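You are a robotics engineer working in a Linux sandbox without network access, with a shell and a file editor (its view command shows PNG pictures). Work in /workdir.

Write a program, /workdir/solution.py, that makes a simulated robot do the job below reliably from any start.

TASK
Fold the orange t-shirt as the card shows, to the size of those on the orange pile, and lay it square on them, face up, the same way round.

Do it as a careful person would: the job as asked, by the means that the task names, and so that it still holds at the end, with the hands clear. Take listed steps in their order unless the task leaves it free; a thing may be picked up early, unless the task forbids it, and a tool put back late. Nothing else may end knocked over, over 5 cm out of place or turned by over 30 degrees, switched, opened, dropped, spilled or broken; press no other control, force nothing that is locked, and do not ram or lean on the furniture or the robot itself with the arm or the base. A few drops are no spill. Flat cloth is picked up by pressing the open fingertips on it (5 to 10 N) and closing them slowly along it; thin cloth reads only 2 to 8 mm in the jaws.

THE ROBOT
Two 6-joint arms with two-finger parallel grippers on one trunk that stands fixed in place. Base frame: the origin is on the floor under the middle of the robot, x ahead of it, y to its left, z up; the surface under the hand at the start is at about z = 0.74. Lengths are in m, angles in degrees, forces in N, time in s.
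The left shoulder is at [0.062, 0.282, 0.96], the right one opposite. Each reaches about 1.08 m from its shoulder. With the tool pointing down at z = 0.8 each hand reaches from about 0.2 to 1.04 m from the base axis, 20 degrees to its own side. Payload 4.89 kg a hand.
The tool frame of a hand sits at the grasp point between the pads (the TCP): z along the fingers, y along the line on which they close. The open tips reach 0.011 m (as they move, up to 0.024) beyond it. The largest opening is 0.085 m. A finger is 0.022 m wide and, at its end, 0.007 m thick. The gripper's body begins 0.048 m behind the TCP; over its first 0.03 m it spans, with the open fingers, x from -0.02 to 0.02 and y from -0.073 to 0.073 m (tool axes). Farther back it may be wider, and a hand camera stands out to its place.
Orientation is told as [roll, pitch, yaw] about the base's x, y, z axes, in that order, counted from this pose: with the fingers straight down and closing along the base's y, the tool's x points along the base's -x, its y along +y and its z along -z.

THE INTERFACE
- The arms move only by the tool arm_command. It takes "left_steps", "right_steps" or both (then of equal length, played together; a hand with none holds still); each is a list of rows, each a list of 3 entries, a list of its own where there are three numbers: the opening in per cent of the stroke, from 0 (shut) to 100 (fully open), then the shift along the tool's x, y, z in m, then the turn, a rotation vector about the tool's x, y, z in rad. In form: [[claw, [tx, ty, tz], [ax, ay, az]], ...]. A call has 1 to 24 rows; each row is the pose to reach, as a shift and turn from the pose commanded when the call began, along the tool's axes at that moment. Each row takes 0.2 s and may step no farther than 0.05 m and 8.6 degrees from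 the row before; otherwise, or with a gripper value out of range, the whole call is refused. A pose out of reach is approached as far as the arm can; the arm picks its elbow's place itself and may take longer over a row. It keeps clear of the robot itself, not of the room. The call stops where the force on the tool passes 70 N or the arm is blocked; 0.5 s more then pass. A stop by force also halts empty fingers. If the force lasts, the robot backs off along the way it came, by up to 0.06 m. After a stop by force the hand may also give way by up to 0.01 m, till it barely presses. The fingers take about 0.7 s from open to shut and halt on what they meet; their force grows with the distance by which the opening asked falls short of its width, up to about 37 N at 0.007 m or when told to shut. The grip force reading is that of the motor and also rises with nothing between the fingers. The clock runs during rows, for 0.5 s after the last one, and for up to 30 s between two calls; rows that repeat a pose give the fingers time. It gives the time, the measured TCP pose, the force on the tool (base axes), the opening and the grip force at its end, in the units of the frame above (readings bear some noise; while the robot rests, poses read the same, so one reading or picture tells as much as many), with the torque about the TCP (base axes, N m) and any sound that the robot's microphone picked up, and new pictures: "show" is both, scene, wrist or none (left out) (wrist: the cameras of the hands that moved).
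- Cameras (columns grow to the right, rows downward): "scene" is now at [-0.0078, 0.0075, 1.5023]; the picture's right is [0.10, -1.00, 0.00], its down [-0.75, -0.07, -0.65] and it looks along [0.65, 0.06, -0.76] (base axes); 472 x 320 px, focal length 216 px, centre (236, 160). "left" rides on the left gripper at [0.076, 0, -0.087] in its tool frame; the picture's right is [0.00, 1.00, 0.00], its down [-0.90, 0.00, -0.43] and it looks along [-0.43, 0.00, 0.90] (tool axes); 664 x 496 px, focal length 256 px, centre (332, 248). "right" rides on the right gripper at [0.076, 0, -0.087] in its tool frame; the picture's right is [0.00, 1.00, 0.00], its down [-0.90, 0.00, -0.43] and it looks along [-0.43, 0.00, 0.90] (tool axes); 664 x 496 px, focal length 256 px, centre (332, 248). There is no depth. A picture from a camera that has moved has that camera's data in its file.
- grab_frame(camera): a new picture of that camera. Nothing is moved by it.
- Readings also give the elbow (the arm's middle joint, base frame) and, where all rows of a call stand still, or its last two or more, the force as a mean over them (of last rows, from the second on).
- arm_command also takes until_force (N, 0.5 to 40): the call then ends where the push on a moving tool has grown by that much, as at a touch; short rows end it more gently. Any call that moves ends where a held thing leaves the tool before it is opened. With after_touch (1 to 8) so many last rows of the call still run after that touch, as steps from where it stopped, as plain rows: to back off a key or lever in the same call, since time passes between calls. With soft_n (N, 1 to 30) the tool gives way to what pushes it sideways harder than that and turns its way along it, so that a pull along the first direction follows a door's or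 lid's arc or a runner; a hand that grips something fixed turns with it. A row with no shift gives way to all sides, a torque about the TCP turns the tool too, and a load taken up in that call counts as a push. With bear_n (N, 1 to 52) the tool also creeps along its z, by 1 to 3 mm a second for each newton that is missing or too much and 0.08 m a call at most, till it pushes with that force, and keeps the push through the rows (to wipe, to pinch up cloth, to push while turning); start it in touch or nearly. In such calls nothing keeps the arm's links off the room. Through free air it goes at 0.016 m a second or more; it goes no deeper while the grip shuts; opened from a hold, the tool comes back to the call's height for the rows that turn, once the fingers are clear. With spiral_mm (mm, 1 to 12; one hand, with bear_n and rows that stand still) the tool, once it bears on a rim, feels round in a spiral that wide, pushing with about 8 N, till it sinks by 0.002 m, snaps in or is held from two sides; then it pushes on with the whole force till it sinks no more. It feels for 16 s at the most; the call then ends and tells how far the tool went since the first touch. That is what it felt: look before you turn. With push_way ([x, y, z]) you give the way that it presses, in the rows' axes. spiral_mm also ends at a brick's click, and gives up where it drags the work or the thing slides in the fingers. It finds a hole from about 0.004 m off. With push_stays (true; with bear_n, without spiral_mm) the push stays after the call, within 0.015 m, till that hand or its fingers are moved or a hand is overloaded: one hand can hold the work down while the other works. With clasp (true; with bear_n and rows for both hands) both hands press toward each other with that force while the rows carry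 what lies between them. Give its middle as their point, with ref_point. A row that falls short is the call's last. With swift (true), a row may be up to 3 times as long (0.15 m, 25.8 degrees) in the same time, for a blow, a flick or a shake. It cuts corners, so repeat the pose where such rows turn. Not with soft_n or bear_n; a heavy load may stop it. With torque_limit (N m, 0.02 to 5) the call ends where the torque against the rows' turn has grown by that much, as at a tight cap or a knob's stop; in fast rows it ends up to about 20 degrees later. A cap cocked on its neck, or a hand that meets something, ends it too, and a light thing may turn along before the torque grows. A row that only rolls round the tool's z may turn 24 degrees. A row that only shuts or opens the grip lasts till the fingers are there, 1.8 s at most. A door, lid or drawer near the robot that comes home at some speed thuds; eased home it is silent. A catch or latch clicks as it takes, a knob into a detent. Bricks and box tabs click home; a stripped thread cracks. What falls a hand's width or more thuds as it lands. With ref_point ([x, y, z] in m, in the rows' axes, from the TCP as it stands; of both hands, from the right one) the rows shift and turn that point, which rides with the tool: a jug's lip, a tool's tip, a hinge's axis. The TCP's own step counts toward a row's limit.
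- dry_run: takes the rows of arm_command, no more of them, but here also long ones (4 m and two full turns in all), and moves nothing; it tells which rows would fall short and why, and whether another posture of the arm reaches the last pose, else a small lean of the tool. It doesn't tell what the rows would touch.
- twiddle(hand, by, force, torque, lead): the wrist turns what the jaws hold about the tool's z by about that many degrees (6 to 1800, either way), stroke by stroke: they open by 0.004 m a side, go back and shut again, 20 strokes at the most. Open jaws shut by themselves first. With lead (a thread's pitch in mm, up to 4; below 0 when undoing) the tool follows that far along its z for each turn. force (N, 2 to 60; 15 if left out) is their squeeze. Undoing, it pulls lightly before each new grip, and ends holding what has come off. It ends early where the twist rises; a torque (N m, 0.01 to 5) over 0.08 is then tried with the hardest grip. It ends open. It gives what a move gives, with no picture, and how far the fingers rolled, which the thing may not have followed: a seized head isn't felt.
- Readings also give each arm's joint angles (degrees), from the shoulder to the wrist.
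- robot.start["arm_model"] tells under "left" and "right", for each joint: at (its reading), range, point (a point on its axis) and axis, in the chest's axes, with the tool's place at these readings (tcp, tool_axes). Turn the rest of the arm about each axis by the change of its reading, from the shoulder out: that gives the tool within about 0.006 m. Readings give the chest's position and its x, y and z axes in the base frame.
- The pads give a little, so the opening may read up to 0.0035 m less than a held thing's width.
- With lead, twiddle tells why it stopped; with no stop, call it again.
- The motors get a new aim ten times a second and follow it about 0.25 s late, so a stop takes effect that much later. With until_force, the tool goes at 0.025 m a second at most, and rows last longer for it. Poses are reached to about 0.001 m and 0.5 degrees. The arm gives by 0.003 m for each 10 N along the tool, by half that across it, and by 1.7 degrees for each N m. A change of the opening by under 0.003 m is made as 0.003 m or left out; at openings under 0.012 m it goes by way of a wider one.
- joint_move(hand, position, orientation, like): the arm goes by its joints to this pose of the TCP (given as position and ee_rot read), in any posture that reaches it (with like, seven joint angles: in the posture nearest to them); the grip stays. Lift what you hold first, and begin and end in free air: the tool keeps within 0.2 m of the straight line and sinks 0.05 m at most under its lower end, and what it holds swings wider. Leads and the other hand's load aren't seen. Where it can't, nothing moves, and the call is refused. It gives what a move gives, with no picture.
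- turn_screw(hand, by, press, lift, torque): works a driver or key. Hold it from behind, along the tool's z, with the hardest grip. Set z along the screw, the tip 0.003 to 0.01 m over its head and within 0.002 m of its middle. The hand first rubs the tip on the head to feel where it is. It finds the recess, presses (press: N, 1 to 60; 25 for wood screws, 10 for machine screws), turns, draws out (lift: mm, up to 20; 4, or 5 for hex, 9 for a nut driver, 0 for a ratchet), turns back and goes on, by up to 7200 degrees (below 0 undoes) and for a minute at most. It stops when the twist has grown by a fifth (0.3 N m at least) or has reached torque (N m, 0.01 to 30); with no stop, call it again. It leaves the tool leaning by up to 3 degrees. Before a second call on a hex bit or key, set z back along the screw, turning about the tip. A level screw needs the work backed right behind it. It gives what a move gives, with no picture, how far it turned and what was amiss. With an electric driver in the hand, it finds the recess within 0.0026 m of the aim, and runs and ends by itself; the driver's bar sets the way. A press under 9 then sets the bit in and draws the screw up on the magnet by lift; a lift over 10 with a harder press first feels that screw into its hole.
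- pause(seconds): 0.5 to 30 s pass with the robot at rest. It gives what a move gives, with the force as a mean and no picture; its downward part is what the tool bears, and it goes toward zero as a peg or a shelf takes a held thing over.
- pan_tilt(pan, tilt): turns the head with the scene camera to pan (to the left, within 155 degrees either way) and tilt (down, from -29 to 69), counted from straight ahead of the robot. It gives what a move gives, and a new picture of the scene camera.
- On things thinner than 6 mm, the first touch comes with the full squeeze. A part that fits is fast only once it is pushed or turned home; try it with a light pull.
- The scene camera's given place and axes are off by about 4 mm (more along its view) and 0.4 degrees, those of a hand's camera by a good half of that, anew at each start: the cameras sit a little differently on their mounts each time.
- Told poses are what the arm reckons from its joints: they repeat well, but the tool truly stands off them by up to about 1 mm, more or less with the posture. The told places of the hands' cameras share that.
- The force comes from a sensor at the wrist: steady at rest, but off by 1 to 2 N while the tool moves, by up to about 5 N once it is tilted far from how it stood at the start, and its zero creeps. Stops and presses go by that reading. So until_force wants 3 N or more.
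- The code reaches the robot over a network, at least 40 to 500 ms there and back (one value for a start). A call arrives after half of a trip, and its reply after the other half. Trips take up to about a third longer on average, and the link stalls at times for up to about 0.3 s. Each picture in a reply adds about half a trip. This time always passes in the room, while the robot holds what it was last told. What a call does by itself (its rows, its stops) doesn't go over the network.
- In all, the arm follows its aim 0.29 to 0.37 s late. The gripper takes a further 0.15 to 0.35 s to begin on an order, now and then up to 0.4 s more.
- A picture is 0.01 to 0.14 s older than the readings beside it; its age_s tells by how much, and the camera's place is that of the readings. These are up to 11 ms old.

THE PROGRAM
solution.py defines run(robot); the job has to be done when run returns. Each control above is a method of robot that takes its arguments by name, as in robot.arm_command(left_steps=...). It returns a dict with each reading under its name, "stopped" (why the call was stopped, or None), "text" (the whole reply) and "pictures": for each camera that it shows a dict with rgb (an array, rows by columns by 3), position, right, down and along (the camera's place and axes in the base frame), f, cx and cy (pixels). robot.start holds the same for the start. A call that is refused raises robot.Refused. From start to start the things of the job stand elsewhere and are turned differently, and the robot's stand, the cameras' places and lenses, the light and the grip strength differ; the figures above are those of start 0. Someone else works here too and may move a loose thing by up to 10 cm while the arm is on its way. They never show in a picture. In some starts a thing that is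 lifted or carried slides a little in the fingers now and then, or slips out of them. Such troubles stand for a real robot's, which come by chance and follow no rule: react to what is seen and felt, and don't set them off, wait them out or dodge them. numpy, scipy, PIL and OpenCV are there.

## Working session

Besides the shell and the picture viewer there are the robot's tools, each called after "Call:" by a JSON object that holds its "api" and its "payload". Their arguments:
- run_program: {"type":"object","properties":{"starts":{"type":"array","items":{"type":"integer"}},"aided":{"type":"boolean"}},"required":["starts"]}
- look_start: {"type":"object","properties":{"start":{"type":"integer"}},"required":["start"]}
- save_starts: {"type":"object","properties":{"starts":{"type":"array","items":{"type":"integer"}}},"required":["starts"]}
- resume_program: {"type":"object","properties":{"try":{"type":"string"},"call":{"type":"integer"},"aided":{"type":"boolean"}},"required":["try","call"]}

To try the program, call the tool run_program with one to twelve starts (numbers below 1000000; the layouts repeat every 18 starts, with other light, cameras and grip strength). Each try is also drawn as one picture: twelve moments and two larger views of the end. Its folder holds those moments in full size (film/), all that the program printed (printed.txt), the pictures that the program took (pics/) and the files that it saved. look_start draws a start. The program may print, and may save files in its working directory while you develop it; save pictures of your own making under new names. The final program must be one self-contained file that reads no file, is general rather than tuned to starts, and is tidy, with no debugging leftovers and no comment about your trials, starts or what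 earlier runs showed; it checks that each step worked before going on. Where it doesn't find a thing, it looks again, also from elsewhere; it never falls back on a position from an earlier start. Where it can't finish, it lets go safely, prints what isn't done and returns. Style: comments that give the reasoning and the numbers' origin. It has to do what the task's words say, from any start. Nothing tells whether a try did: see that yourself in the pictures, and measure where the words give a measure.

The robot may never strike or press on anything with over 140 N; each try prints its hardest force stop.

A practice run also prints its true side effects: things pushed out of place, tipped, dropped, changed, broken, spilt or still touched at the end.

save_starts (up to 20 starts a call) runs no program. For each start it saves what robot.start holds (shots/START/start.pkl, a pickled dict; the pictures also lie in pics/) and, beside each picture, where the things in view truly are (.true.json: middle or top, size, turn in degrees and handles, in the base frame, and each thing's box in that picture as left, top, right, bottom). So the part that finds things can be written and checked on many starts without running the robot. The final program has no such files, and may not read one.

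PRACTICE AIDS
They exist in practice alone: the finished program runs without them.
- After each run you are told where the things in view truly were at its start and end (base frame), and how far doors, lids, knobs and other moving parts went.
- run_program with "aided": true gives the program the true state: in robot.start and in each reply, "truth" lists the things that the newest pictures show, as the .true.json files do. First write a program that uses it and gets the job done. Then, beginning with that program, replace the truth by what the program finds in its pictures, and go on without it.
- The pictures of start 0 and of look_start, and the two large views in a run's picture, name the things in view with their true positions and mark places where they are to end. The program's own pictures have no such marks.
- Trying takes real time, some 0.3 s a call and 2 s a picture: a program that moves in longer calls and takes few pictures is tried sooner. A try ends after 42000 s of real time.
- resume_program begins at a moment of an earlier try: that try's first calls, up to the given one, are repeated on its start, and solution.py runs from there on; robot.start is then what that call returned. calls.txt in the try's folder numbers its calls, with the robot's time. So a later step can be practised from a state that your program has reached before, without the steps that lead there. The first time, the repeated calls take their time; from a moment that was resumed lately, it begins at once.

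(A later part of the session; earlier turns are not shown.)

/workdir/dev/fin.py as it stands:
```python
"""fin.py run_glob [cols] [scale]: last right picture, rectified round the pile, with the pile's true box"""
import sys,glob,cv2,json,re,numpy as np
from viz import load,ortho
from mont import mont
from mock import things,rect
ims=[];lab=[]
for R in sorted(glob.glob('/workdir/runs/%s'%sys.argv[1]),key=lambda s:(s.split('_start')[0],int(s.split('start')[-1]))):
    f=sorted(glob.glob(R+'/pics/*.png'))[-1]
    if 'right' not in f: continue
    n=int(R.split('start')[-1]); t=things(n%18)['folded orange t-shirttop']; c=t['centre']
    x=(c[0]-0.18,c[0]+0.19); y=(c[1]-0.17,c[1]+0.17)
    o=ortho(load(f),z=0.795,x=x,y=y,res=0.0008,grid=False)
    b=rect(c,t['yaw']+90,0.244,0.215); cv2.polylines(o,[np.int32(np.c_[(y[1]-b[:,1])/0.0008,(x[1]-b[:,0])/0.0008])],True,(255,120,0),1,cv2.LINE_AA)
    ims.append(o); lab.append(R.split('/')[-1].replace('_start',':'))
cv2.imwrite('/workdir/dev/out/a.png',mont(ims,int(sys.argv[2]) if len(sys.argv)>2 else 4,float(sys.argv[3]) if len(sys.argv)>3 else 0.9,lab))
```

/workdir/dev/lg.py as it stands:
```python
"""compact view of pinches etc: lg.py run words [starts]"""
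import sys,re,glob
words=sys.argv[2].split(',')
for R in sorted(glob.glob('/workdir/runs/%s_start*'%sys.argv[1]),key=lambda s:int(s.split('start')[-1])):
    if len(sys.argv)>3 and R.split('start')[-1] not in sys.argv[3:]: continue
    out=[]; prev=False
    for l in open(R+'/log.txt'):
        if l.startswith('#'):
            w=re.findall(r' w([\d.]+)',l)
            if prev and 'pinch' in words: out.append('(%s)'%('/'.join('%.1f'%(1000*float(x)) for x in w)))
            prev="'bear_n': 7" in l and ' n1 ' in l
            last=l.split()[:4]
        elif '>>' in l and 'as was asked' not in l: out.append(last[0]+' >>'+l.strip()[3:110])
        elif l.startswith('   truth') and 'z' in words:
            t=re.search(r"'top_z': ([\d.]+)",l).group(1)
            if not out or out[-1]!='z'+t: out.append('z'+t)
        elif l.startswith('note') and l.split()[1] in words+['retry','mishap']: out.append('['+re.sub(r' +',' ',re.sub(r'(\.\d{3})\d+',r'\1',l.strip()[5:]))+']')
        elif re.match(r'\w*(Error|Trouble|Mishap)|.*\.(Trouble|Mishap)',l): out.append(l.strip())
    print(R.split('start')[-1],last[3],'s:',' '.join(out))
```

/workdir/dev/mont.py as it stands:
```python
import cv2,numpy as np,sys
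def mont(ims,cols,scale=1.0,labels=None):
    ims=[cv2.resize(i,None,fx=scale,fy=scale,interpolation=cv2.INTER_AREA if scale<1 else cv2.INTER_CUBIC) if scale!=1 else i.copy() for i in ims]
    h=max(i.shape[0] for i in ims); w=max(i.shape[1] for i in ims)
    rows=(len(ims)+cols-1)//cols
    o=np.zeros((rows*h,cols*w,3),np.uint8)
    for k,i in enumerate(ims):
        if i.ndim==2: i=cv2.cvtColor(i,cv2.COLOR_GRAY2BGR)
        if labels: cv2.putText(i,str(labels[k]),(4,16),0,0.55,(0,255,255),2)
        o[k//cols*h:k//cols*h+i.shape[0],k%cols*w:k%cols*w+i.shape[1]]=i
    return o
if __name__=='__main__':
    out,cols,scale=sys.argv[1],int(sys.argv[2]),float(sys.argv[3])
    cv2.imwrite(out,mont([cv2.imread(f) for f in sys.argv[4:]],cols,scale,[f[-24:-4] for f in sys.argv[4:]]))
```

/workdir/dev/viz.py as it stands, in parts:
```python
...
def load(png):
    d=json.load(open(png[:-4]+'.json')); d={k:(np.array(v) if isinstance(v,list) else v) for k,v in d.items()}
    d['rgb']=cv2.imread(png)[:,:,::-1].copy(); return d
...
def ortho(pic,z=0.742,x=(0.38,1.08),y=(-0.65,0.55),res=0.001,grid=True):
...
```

Call:
{"api": "run_program", "payload": {"starts": [0,2,3,4,5,6,8,11,12,13,15,16], "aided": true}}

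```text
start 0: the program ran to its end; ended at 241 s after 112 calls; force stops 0; side effects: none; picture: runs/031_start0/film.png
truly, at the start (base frame, m): orange t-shirt middle [0.636, 0.08, 0.751], its own corners (two of the hem, then the upper outer ends) [[0.534, 0.212, 0.742], [0.478, -0.074, 0.742], [0.702, -0.138, 0.741], [0.622, 0.257, 0.741]], the middle of its top edge [0.808, 0.122, 0.742], 54% lying open; folded orange t-shirt middle [0.584, -0.321, 0.771], turned -86.0 degrees; folded orange t-shirt middle [0.597, -0.325, 0.75], turned -88.0 degrees; folding card middle [0.87, -0.339, 0.842], turned -100.0 degrees; lantern stem middle [0.53, 0.616, 0.808], turned -90.0 degrees; teal lantern rib middle [0.732, 0.598, 0.81], turned -180.0 degrees
truly, at the end (base frame, m): orange t-shirt middle [0.568, -0.32, 0.794], its own corners (two of the hem, then the upper outer ends) [[0.683, -0.256, 0.784], [0.687, -0.365, 0.795], [0.564, -0.295, 0.791], [0.578, -0.348, 0.786]], the middle of its top edge [0.687, -0.308, 0.789], 27% lying open; folded orange t-shirt middle [0.597, -0.325, 0.75], turned -88.0 degrees; folding card middle [0.87, -0.339, 0.842], turned -100.0 degrees

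start 2: the program ran to its end; ended at 141 s after 55 calls; force stops 0; side effects: none; picture: runs/031_start2/film.png
truly, at the start (base frame, m): orange t-shirt middle [0.621, -0.095, 0.751], its own corners (two of the hem, then the upper outer ends) [[0.519, 0.038, 0.742], [0.462, -0.248, 0.742], [0.685, -0.314, 0.741], [0.607, 0.082, 0.741]], the middle of its top edge [0.793, -0.054, 0.742], 54% lying open; folded orange t-shirt middle [0.6, -0.489, 0.771], turned -88.0 degrees; folded orange t-shirt middle [0.61, -0.495, 0.75], turned -91.0 degrees; folding card middle [0.851, -0.498, 0.842], turned -87.0 degrees; lantern stem middle [0.53, 0.466, 0.808], turned -90.0 degrees; teal lantern rib middle [0.732, 0.448, 0.81], turned -180.0 degrees; teal lantern rib middle [0.732, 0.486, 0.81], turned -180.0 degrees; teal lantern rib middle [0.732, 0.524, 0.81], turned -180.0 degrees; stem holder middle [0.53, 0.524, 0.748], turned -90.0 degrees; teal lantern rib middle [0.732, 0.562, 0.81], turned -180.0 degrees
truly, at the end (base frame, m): orange t-shirt middle [0.681, 0.101, 0.744], its own corners (two of the hem, then the upper outer ends) [[0.858, 0.338, 0.742], [0.958, 0.022, 0.744], [0.634, -0.179, 0.742], [0.469, 0.264, 0.759]], the middle of its top edge [0.487, 0.022, 0.742], 91% lying open; folded orange t-shirt middle [0.6, -0.489, 0.771], turned -88.0 degrees; folded orange t-shirt middle [0.61, -0.495, 0.75], turned -91.0 degrees; folding card middle [0.851, -0.498, 0.842], turned -87.0 degrees
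ERR Trouble('the step did not come out right') ['face down', 'sides in', 'hem to top', 'turn over onto the pile']

start 3: the program ran to its end; ended at 82 s after 41 calls; force stops 0; side effects: none; picture: runs/031_start3/film.png
truly, at the start (base frame, m): orange t-shirt middle [0.698, 0.018, 0.751], its own corners (two of the hem, then the upper outer ends) [[0.65, 0.178, 0.742], [0.495, -0.069, 0.742], [0.68, -0.209, 0.741], [0.748, 0.188, 0.741]], the middle of its top edge [0.874, -0.005, 0.742], 54% lying open; folded orange t-shirt middle [0.584, -0.383, 0.771], turned -92.0 degrees; folded orange t-shirt middle [0.593, -0.393, 0.75], turned -94.0 degrees; lantern stem middle [0.53, 0.516, 0.808], turned -90.0 degrees; teal lantern rib middle [0.732, 0.498, 0.81], turned -180.0 degrees; teal lantern rib middle [0.732, 0.536, 0.81], turned -180.0 degrees; folding card middle [0.852, -0.467, 0.842], turned -88.0 degrees; teal lantern rib middle [0.732, 0.574, 0.81], turned -180.0 degrees; stem holder middle [0.53, 0.574, 0.748], turned -90.0 degrees
truly, at the end (base frame, m): orange t-shirt middle [0.658, 0.034, 0.75], its own corners (two of the hem, then the upper outer ends) [[0.756, 0.134, 0.77], [0.914, 0.015, 0.742], [0.631, -0.215, 0.76], [0.574, 0.264, 0.757]], the middle of its top edge [0.624, 0.038, 0.775], 49% lying open; folded orange t-shirt middle [0.584, -0.383, 0.771], turned -92.0 degrees; folded orange t-shirt middle [0.593, -0.393, 0.75], turned -94.0 degrees; folding card middle [0.852, -0.467, 0.842], turned -88.0 degrees
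ERR Trouble('the shirt is not to be seen, or not the part of it that is needed') ['face down', 'sides in', 'hem to top', 'turn over onto the pile']

start 4: the program ran to its end; ended at 129 s after 57 calls; force stops 0; side effects: none; picture: runs/031_start4/film.png
truly, at the start (base frame, m): orange t-shirt middle [0.691, -0.023, 0.751], its own corners (two of the hem, then the upper outer ends) [[0.613, 0.125, 0.742], [0.509, -0.147, 0.742], [0.718, -0.249, 0.741], [0.707, 0.154, 0.741]], the middle of its top edge [0.868, -0.011, 0.742], 54% lying open; teal lantern rib middle [0.732, 0.498, 0.81], turned -180.0 degrees; teal lantern rib middle [0.732, 0.536, 0.81], turned -180.0 degrees; folded orange t-shirt middle [0.623, -0.459, 0.771], turned -78.0 degrees; teal lantern rib middle [0.732, 0.574, 0.81], turned -180.0 degrees; folded orange t-shirt middle [0.637, -0.458, 0.75], turned -81.0 degrees; folding card middle [0.895, -0.405, 0.842], turned -91.0 degrees; teal lantern rib middle [0.732, 0.612, 0.81], turned -180.0 degrees; lantern stem middle [0.53, 0.516, 0.808], turned -90.0 degrees; rib rack middle [0.735, 0.574, 0.75], turned -90.0 degrees; teal lantern rib middle [0.732, 0.65, 0.81], turned -180.0 degrees; stem holder middle [0.53, 0.574, 0.748], turned -90.0 degrees
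truly, at the end (base frame, m): orange t-shirt middle [0.679, 0.107, 0.745], its own corners (two of the hem, then the upper outer ends) [[0.847, 0.354, 0.742], [0.97, 0.027, 0.742], [0.639, -0.189, 0.745], [0.457, 0.301, 0.748]], the middle of its top edge [0.614, 0.08, 0.742], 84% lying open; folded orange t-shirt middle [0.623, -0.459, 0.771], turned -78.0 degrees; folded orange t-shirt middle [0.637, -0.458, 0.75], turned -81.0 degrees; folding card middle [0.895, -0.405, 0.842], turned -91.0 degrees
ERR Trouble('the step did not come out right') ['face down', 'sides in', 'hem to top', 'turn over onto the pile']

start 5: the program ran to its end; ended at 276 s after 110 calls; force stops 0; side effects: none; picture: runs/031_start5/film.png
truly, at the start (base frame, m): orange t-shirt middle [0.666, 0.007, 0.751], its own corners (two of the hem, then the upper outer ends) [[0.588, 0.155, 0.742], [0.483, -0.116, 0.742], [0.691, -0.219, 0.741], [0.682, 0.184, 0.741]], the middle of its top edge [0.842, 0.018, 0.742], 54% lying open; teal lantern rib middle [0.732, 0.498, 0.81], turned -180.0 degrees; teal lantern rib middle [0.732, 0.536, 0.81], turned -180.0 degrees; folded orange t-shirt middle [0.589, -0.372, 0.771], turned -91.0 degrees; folded orange t-shirt middle [0.598, -0.381, 0.75], turned -94.0 degrees; teal lantern rib middle [0.732, 0.574, 0.81], turned -180.0 degrees; lantern stem middle [0.53, 0.516, 0.808], turned -90.0 degrees; teal lantern rib middle [0.732, 0.612, 0.81], turned -180.0 degrees; rib rack middle [0.735, 0.574, 0.75], turned -90.0 degrees; teal lantern rib middle [0.732, 0.65, 0.81], turned -180.0 degrees; stem holder middle [0.53, 0.574, 0.748], turned -90.0 degrees; folding card middle [0.856, -0.459, 0.842], turned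 -86.0 degrees
truly, at the end (base frame, m): orange t-shirt middle [0.587, -0.381, 0.793], its own corners (two of the hem, then the upper outer ends) [[0.687, -0.334, 0.79], [0.694, -0.471, 0.783], [0.636, -0.352, 0.793], [0.618, -0.425, 0.786]], the middle of its top edge [0.708, -0.382, 0.78], 28% lying open; folded orange t-shirt middle [0.589, -0.372, 0.771], turned -91.0 degrees; folded orange t-shirt middle [0.598, -0.381, 0.75], turned -94.0 degrees; folding card middle [0.856, -0.459, 0.842], turned -86.0 degrees

start 6: the program ran to its end; ended at 250 s after 106 calls; force stops 0; side effects: none; picture: runs/031_start6/film.png
truly, at the start (base frame, m): orange t-shirt middle [0.657, 0.009, 0.751], its own corners (two of the hem, then the upper outer ends) [[0.533, 0.12, 0.742], [0.53, -0.171, 0.742], [0.761, -0.194, 0.741], [0.611, 0.18, 0.741]], the middle of its top edge [0.819, 0.081, 0.742], 54% lying open; folded orange t-shirt middle [0.587, -0.451, 0.771], turned -93.0 degrees; folded orange t-shirt middle [0.596, -0.462, 0.75], turned -96.0 degrees; lantern stem middle [0.53, 0.516, 0.808], turned -90.0 degrees; folding card middle [0.848, -0.395, 0.842], turned -89.0 degrees; teal lantern rib middle [0.732, 0.498, 0.81], turned -180.0 degrees; teal lantern rib middle [0.732, 0.536, 0.81], turned -180.0 degrees; stem holder middle [0.53, 0.574, 0.748], turned -90.0 degrees
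truly, at the end (base frame, m): orange t-shirt middle [0.581, -0.448, 0.793], its own corners (two of the hem, then the upper outer ends) [[0.689, -0.396, 0.789], [0.702, -0.54, 0.785], [0.626, -0.424, 0.791], [0.606, -0.487, 0.786]], the middle of its top edge [0.698, -0.443, 0.784], 29% lying open; folded orange t-shirt middle [0.587, -0.451, 0.771], turned -93.0 degrees; folded orange t-shirt middle [0.596, -0.462, 0.75], turned -96.0 degrees; folding card middle [0.848, -0.395, 0.842], turned -89.0 degrees

start 8: the program ran to its end; ended at 240 s after 113 calls; force stops 0; side effects: none; picture: runs/031_start8/film.png
truly, at the start (base frame, m): orange t-shirt middle [0.682, 0.01, 0.751], its own corners (two of the hem, then the upper outer ends) [[0.602, 0.157, 0.742], [0.502, -0.117, 0.742], [0.712, -0.215, 0.741], [0.696, 0.187, 0.741]], the middle of its top edge [0.859, 0.025, 0.742], 54% lying open; folded orange t-shirt middle [0.589, -0.38, 0.771], turned -92.0 degrees; folding card middle [0.847, -0.446, 0.842], turned -90.0 degrees; folded orange t-shirt middle [0.598, -0.389, 0.75], turned -94.0 degrees; lantern stem middle [0.53, 0.516, 0.808], turned -90.0 degrees; teal lantern rib middle [0.732, 0.498, 0.81], turned -180.0 degrees
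truly, at the end (base frame, m): orange t-shirt middle [0.576, -0.373, 0.794], its own corners (two of the hem, then the upper outer ends) [[0.685, -0.337, 0.783], [0.672, -0.438, 0.785], [0.622, -0.333, 0.796], [0.585, -0.422, 0.791]], the middle of its top edge [0.698, -0.366, 0.784], 26% lying open; folded orange t-shirt middle [0.589, -0.38, 0.771], turned -92.0 degrees; folded orange t-shirt middle [0.598, -0.389, 0.75], turned -94.0 degrees; folding card middle [0.847, -0.446, 0.842], turned -90.0 degrees

start 11: the program ran to its end; ended at 231 s after 109 calls; force stops 0; side effects: none; picture: runs/031_start11/film.png
truly, at the start (base frame, m): orange t-shirt middle [0.686, 0.032, 0.751], its own corners (two of the hem, then the upper outer ends) [[0.609, 0.18, 0.742], [0.503, -0.091, 0.742], [0.711, -0.194, 0.741], [0.703, 0.209, 0.741]], the middle of its top edge [0.862, 0.043, 0.742], 54% lying open; folded orange t-shirt middle [0.628, -0.371, 0.771], turned -87.0 degrees; folded orange t-shirt middle [0.639, -0.377, 0.75], turned -89.0 degrees; folding card middle [0.887, -0.436, 0.842], turned -89.0 degrees; teal lantern rib middle [0.732, 0.498, 0.81], turned -180.0 degrees; lantern stem middle [0.53, 0.516, 0.808], turned -90.0 degrees; teal lantern rib middle [0.732, 0.536, 0.81], turned -180.0 degrees
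truly, at the end (base frame, m): orange t-shirt middle [0.577, 0.023, 0.756], its own corners (two of the hem, then the upper outer ends) [[0.447, 0.026, 0.759], [0.441, -0.013, 0.742], [0.579, 0.077, 0.756], [0.549, 0.035, 0.749]], the middle of its top edge [0.48, 0.033, 0.741], 21% lying open; folded orange t-shirt middle [0.628, -0.371, 0.771], turned -87.0 degrees; folded orange t-shirt middle [0.639, -0.377, 0.75], turned -89.0 degrees; folding card middle [0.887, -0.436, 0.842], turned -89.0 degrees
ERR Trouble('the shirt no longer lies as a straight strip') ['hem to top', 'turn over onto the pile']

start 12: the program ran to its end; ended at 191 s after 85 calls; force stops 0; side effects: none; picture: runs/031_start12/film.png
truly, at the start (base frame, m): orange t-shirt middle [0.709, 0.075, 0.751], its own corners (two of the hem, then the upper outer ends) [[0.651, 0.232, 0.742], [0.513, -0.025, 0.742], [0.707, -0.152, 0.741], [0.748, 0.249, 0.741]], the middle of its top edge [0.886, 0.064, 0.742], 54% lying open; folded orange t-shirt middle [0.587, -0.39, 0.771], turned -91.0 degrees; teal lantern rib middle [0.732, 0.548, 0.81], turned -180.0 degrees; folded orange t-shirt middle [0.597, -0.399, 0.75], turned -93.0 degrees; teal lantern rib middle [0.732, 0.586, 0.81], turned -180.0 degrees; lantern stem middle [0.53, 0.566, 0.808], turned -90.0 degrees; teal lantern rib middle [0.732, 0.624, 0.81], turned -180.0 degrees; folding card middle [0.856, -0.401, 0.842], turned -90.0 degrees; teal lantern rib middle [0.732, 0.662, 0.81], turned -180.0 degrees; rib rack middle [0.735, 0.624, 0.75], turned -90.0 degrees
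truly, at the end (base frame, m): orange t-shirt middle [0.674, 0.014, 0.748], its own corners (two of the hem, then the upper outer ends) [[0.92, 0.032, 0.752], [0.886, -0.055, 0.742], [0.563, 0.046, 0.756], [0.567, -0.045, 0.757]], the middle of its top edge [0.461, -0.005, 0.742], 49% lying open; folded orange t-shirt middle [0.587, -0.39, 0.771], turned -91.0 degrees; folded orange t-shirt middle [0.597, -0.399, 0.75], turned -93.0 degrees; folding card middle [0.856, -0.401, 0.842], turned -90.0 degrees
ERR Trouble('stopped in row 1 (right hand): the arm was blocked (hand on the other arm); the commanded pose is now the measured one') ['hem to top', 'turn over onto the pile']

start 13: the program ran to its end; ended at 233 s after 99 calls; force stops 0; side effects: none; picture: runs/031_start13/film.png
truly, at the start (base frame, m): orange t-shirt middle [0.657, 0.01, 0.751], its own corners (two of the hem, then the upper outer ends) [[0.561, 0.146, 0.742], [0.493, -0.137, 0.742], [0.713, -0.211, 0.741], [0.65, 0.187, 0.741]], the middle of its top edge [0.831, 0.045, 0.742], 54% lying open; folded orange t-shirt middle [0.606, -0.431, 0.771], turned -96.0 degrees; folded orange t-shirt middle [0.615, -0.445, 0.75], turned -98.0 degrees; teal lantern rib middle [0.732, 0.498, 0.81], turned -180.0 degrees; lantern stem middle [0.53, 0.516, 0.808], turned -90.0 degrees; teal lantern rib middle [0.732, 0.536, 0.81], turned -180.0 degrees
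truly, at the end (base frame, m): orange t-shirt middle [0.598, -0.43, 0.794], its own corners (two of the hem, then the upper outer ends) [[0.684, -0.361, 0.786], [0.681, -0.514, 0.787], [0.65, -0.407, 0.794], [0.636, -0.443, 0.784]], the middle of its top edge [0.732, -0.434, 0.773], 30% lying open; folded orange t-shirt middle [0.606, -0.431, 0.771], turned -96.0 degrees; folded orange t-shirt middle [0.615, -0.445, 0.75], turned -98.0 degrees; folding card middle [0.887, -0.468, 0.842], turned -88.0 degrees

start 15: the program ran to its end; ended at 264 s after 115 calls; force stops 0; side effects: none; picture: runs/031_start15/film.png
truly, at the start (base frame, m): orange t-shirt middle [0.642, -0.001, 0.751], its own corners (two of the hem, then the upper outer ends) [[0.525, 0.119, 0.742], [0.502, -0.172, 0.742], [0.732, -0.21, 0.741], [0.607, 0.173, 0.741]], the middle of its top edge [0.808, 0.061, 0.742], 54% lying open; folded orange t-shirt middle [0.6, -0.377, 0.771], turned -96.0 degrees; folded orange t-shirt middle [0.609, -0.392, 0.75], turned -99.0 degrees; teal lantern rib middle [0.732, 0.498, 0.81], turned -180.0 degrees; folding card middle [0.859, -0.42, 0.842], turned -90.0 degrees; teal lantern rib middle [0.732, 0.536, 0.81], turned -180.0 degrees; lantern stem middle [0.53, 0.516, 0.808], turned -90.0 degrees; teal lantern rib middle [0.732, 0.574, 0.81], turned -180.0 degrees; teal lantern rib middle [0.732, 0.612, 0.81], turned -180.0 degrees; rib rack middle [0.735, 0.574, 0.75], turned -90.0 degrees; teal lantern rib middle [0.732, 0.65, 0.81], turned -180.0 degrees; stem holder middle [0.53, 0.574, 0.748], turned -90.0 degrees
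truly, at the end (base frame, m): orange t-shirt middle [0.593, -0.376, 0.794], its own corners (two of the hem, then the upper outer ends) [[0.71, -0.337, 0.788], [0.701, -0.446, 0.786], [0.604, -0.352, 0.795], [0.629, -0.406, 0.788]], the middle of its top edge [0.718, -0.376, 0.783], 26% lying open; folded orange t-shirt middle [0.6, -0.377, 0.771], turned -96.0 degrees; folded orange t-shirt middle [0.609, -0.392, 0.75], turned -99.0 degrees; folding card middle [0.859, -0.42, 0.842], turned -90.0 degrees

start 16: the program ran to its end; ended at 195 s after 86 calls; force stops 0; side effects: none; picture: runs/031_start16/film.png
truly, at the start (base frame, m): orange t-shirt middle [0.687, -0.014, 0.751], its own corners (two of the hem, then the upper outer ends) [[0.56, 0.094, 0.742], [0.564, -0.197, 0.742], [0.796, -0.213, 0.741], [0.636, 0.157, 0.741]], the middle of its top edge [0.846, 0.063, 0.742], 54% lying open; folded orange t-shirt middle [0.598, -0.41, 0.771], turned -89.0 degrees; folded orange t-shirt middle [0.607, -0.418, 0.75], turned -92.0 degrees; folding card middle [0.883, -0.403, 0.842], turned -87.0 degrees; lantern stem middle [0.53, 0.516, 0.808], turned -90.0 degrees
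truly, at the end (base frame, m): orange t-shirt middle [0.568, 0.045, 0.764], its own corners (two of the hem, then the upper outer ends) [[0.547, 0.08, 0.742], [0.441, 0.081, 0.741], [0.504, 0.0, 0.741], [0.568, 0.012, 0.784]], the middle of its top edge [0.55, 0.076, 0.742], 19% lying open; folded orange t-shirt middle [0.598, -0.41, 0.771], turned -89.0 degrees; folded orange t-shirt middle [0.607, -0.418, 0.75], turned -92.0 degrees; folding card middle [0.883, -0.403, 0.842], turned -87.0 degrees
ERR Trouble('the shirt has come unfolded') ['turn over onto the pile']
```

```bash
cd /workdir/dev; cp old/solution_030.py ../solution.py; python lg.py 031 variant,step,fault,z | sed 's/\[step \([a-z_0-9-]*\) \([0-9]\)\]/\1:\2/g' | cut -c1-900; python fin.py '031_*' 3 0.95
```

```text
0 5758 s: [variant {'slip': ('face_down', 1, 0.25, ['left'])}] z0.792 face_down:1 [fault slip ('face_down', 1, 0.25, ['left']) 4 19] [mishap Mishap the cloth slipped from a hand] z0.789 face_down:2 z0.772 spread:1 z0.757 side_in-1:1 z0.757 z0.774 side_in1:1 z0.774 z0.785 square_up:1 z0.784 hem_to_top:1 z0.776 take_pack:1 z0.776 lay_on_pile:1 z1.09 pat:1 inspect:1 z0.812
2 2973 s: [variant {'slip': ('face_down', 2, 0.6, ['right'])}] z0.792 face_down:1 [fault slip ('face_down', 2, 0.6, ['right']) 11 19] z0.771 spread:1 z0.775 spread:2 z0.766 spread:3 z0.766 <run_path>.Trouble: the step did not come out right z0.766
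3 1661 s: [variant {'moved': 'face_down', 'slip': ('spread', 1, 0.5, ['left'])}] z0.792 face_down:1 [fault moved] [mishap Mishap the shirt has been moved] z0.792 face_down:2 z0.769 spread:1 [fault slip ('spread', 1, 0.5, ['left']) 8 17] [mishap Mishap the cloth slipped from a hand] z0.786 face_down:3 z0.786 [mishap Trouble the shirt is not to be seen, or not the part of it that is needed] <run_path>.Trouble: the shirt is not to be seen, or not the part of it that is needed z0.786
4 3206 s: [variant {'slip': ('spread', 2, 0.5, ['right'])}] z0.792 face_down:1 z0.767 spread:1 [fault slip ('spread', 2, 0.5, ['right']) 11 22] z0.78 face_down:2 z0.764 spread:2 z0.768 <run_path>.Trouble: the step did not come out right z0.768
5 6115 s: [variant {'slip': ('side_in-1', 1, 0.3, ['right']), 'pile': (0.02, -0.05)}] z0.792 face_down:1 z0.768 spread:1 z0.755 side_in-1:1 z0.755 [fault slip ('side_in-1', 1, 0.3, ['right']) 4 16] [mishap Mishap the cloth slipped from a hand] z0.753 side_in-1:2 z0.753 z0.766 side_in1:1 z0.766 z0.782 square_up:1 z0.781 hem_to_top:1 z0.778 take_pack:1 z0.778 lay_on_pile:1 [fault pile (0.02, -0.05)] z1.094 pat:1 inspect:1 z0.813
6 5657 s: [variant {'slip': ('side_in-1', 1, 0.62, ['left']), 'moved': 'hem_to_top'}] z0.792 face_down:1 z0.767 spread:1 z0.755 side_in-1:1 z0.755 [fault slip ('side_in-1', 1, 0.62, ['left']) 9 16] z0.767 side_in1:1 z0.767 z0.78 square_up:1 z0.78 hem_to_top:1 [fault moved] [mishap Mishap the shirt has been moved] z0.78 hem_to_top:2 z0.777 take_pack:1 z0.777 lay_on_pile:1 z1.092 pat:1 inspect:1 z0.814
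8 5756 s: [variant {'slip': ('side_in1', 1, 0.35, ['left']), 'pile': (-0.02, 0.06)}] z0.792 face_down:1 z0.767 spread:1 z0.756 side_in-1:1 z0.756 z0.762 side_in1:1 z0.762 [fault slip ('side_in1', 1, 0.35, ['left']) 7 20] [mishap Mishap the cloth slipped from a hand] z0.762 side_in1:2 z0.762 z0.778 square_up:1 z0.778 hem_to_top:1 z0.776 take_pack:1 z0.776 lay_on_pile:1 [fault pile (-0.02, 0.06)] z1.091 pat:1 inspect:1 z0.812
11 5327 s: [variant {'slip': ('side_in1', 1, 0.62, ['right']), 'moved': 'side_in-1'}] z0.792 face_down:1 z0.767 spread:1 z0.754 side_in-1:1 [fault moved] z0.754 #27 >>None ['left hand out of reach, approached as far as the arm can: row 13 (row 13: joint 3 at its end (1 is a [mishap Mishap the shirt has been moved] #29 >>None ['left hand out of reach, approached as far as the arm can: row 2 (row 2: joint 3 at its end (1 is at  z0.754 side_in-1:2 z0.754 z0.763 side_in1:1 z0.763 [fault slip ('side_in1', 1, 0.62, ['right']) 9 16] z0.775 side_in1:2 z0.775 z0.779 side_in1:3 z0.779 z0.787 square_up:1 z0.788 hem_to_top:1 z0.789 hem_to_top:2 [mishap Trouble the shirt no longer lies as a straight strip] <run_path>.Trouble: the shirt no longer lies as a straight strip z0.789
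12 4420 s: [variant {'slip': ('hem_to_top', 1, 0.3, ['right'])}] z0.792 face_down:1 z0.765 spread:1 z0.759 side_in-1:1 z0.759 z0.762 side_in1:1 z0.762 z0.773 square_up:1 z0.774 hem_to_top:1 [fault slip ('hem_to_top', 1, 0.3, ['right']) 7 24] [mishap Mishap the cloth slipped from a hand] z0.775 hem_to_top:2 #78 >>stopped in row 1 (right hand): the arm was blocked (hand on the other arm); the commanded pose is now the m [mishap Trouble stopped in row 1 (right hand): the arm was blocked (hand on the other arm); the commanded pose is now the measured one] <run_path>.Mishap: a hand could not reach <run_path>.Trouble: stopped in row 1 (right hand): the arm was blocked (hand on the other arm); the commanded pose is now the measured one z0.775
13 5785 s: [variant {'slip': ('hem_to_top', 1, 0.65, ['left'])}] z0.792 face_down:1 z0.771 spread:1 z0.757 side_in-1:1 z0.757 z0.771 side_in1:1 z0.771 z0.782 square_up:1 z0.782 hem_to_top:1 [fault slip ('hem_to_top', 1, 0.65, ['left']) 15 24] z0.808 take_pack:1 z0.808 lay_on_pile:1 z1.102 pat:1 inspect:1 z0.813
15 6265 s: [variant {'slip': ('lay_on_pile', 1, 0.4, ['left'])}] z0.792 face_down:1 z0.773 spread:1 z0.759 side_in-1:1 z0.759 z0.777 side_in1:1 z0.777 square_up:1 z0.776 hem_to_top:1 z0.776 take_pack:1 z0.776 lay_on_pile:1 [fault slip ('lay_on_pile', 1, 0.4, ['left']) 5 13] [mishap Mishap the cloth slipped from a hand] z0.796 take_pack:2 z0.796 lay_on_pile:2 z1.074 pat:1 inspect:1 z0.82
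16 5066 s: [variant {'slip': ('lay_on_pile', 2, 0.5, ['right'])}] z0.792 face_down:1 z0.766 spread:1 z0.756 side_in-1:1 z0.756 z0.773 side_in1:1 z0.773 z0.788 square_up:1 z0.788 hem_to_top:1 z0.777 take_pack:1 z0.777 lay_on_pile:1 [fault slip ('lay_on_pile', 2, 0.5, ['right']) 7 15] [mishap Mishap the cloth slipped from a hand] z0.819 take_pack:2 [mishap Trouble the shirt has come unfolded] <run_path>.Trouble: the shirt has come unfolded z0.819
```

View /workdir/dev/out/a.png

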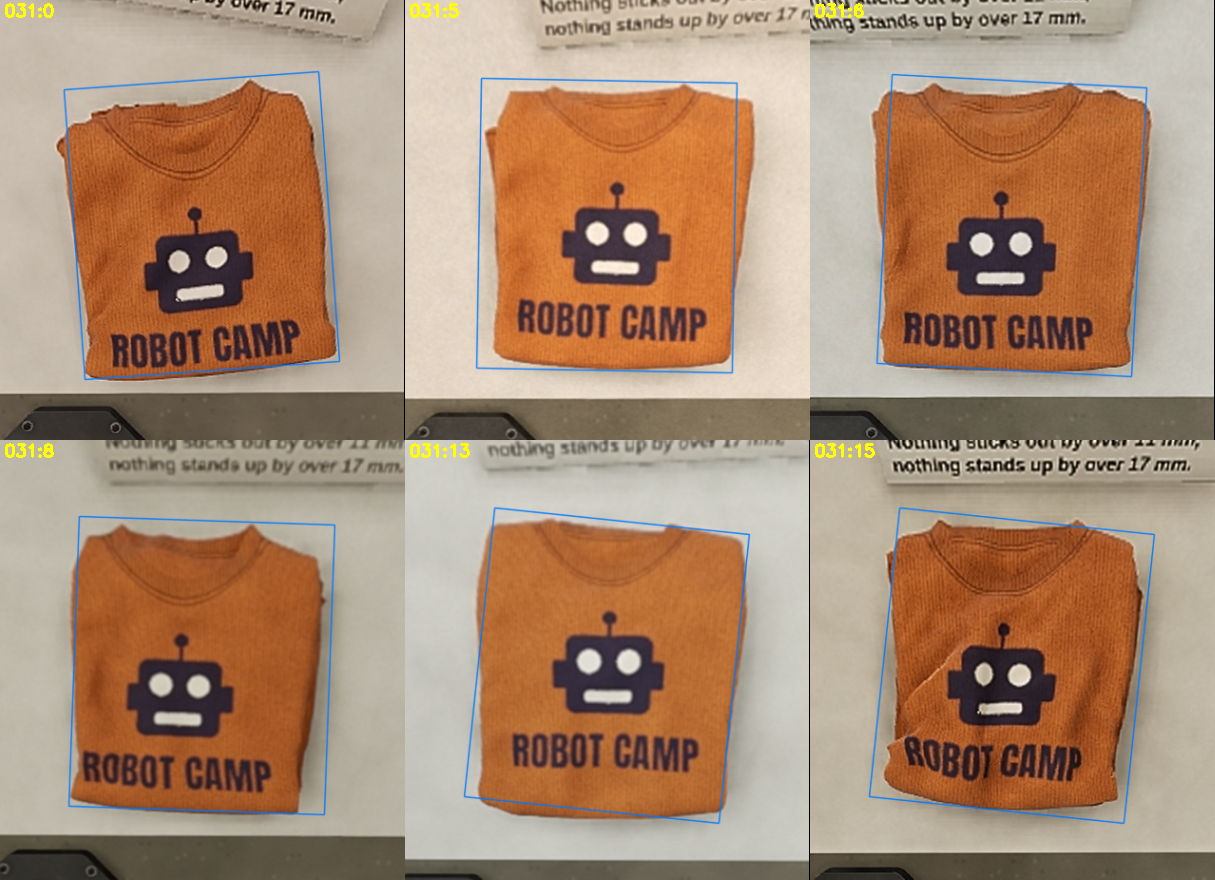

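```bash
cd /workdir/dev; python - <<'EOF'
import glob,cv2,numpy as np
from viz import load,ortho
from mont import mont
ims=[];lab=[]
for n,ks in ((2,(1,2,3,4)),(4,(1,2,3,4)),(3,(2,3)),(12,(5,6)),(11,(4,5,6,7,8,9)),(16,(6,7))):
    R='/workdir/runs/031_start%d'%n
    L=[x for x in sorted(glob.glob(R+'/pics/*left.png')) if '/000_' not in x and load(x)['position'][2]>1.25]
    for k in ks:
        if k<len(L): ims.append(ortho(load(L[k]),z=0.745,x=(0.36,1.04),y=(-0.3,0.42),res=0.0018,grid=False)); lab.append('%d:%d'%(n,k))
cv2.imwrite('out/a.png',mont(ims,4,0.95,lab))
EOF
grep -v truth ../runs/031_start12/log.txt | tail -42 | cut -c1-260 | head -22
```

```text
note mishap Trouble stopped in row 1 (right hand): the arm was blocked (hand on the other arm); the commanded pose is now the measured one
Traceback (most recent call last):
  File "solution.py", line 640, in lay
    self.arms.go(goals, step)
    ~~~~~~~~~~~~^^^^^^^^^^^^^
  File "solution.py", line 437, in go
    raise Mishap("the cloth slipped from a hand" if stopped else "a hand could not reach")
<run_path>.Mishap: a hand could not reach

During handling of the above exception, another exception occurred:

Traceback (most recent call last):
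  File "solution.py", line 1078, in run
    job.do()
    ~~~~~~^^
  File "solution.py", line 482, in do
    self.repeat(self.hem_to_top, self.is_halved)
    ~~~~~~~~~~~^^^^^^^^^^^^^^^^^^^^^^^^^^^^^^^^^
  File "solution.py", line 494, in repeat
    step()
    ~~~~^^
  File "solution.py", line 1054, in new
```

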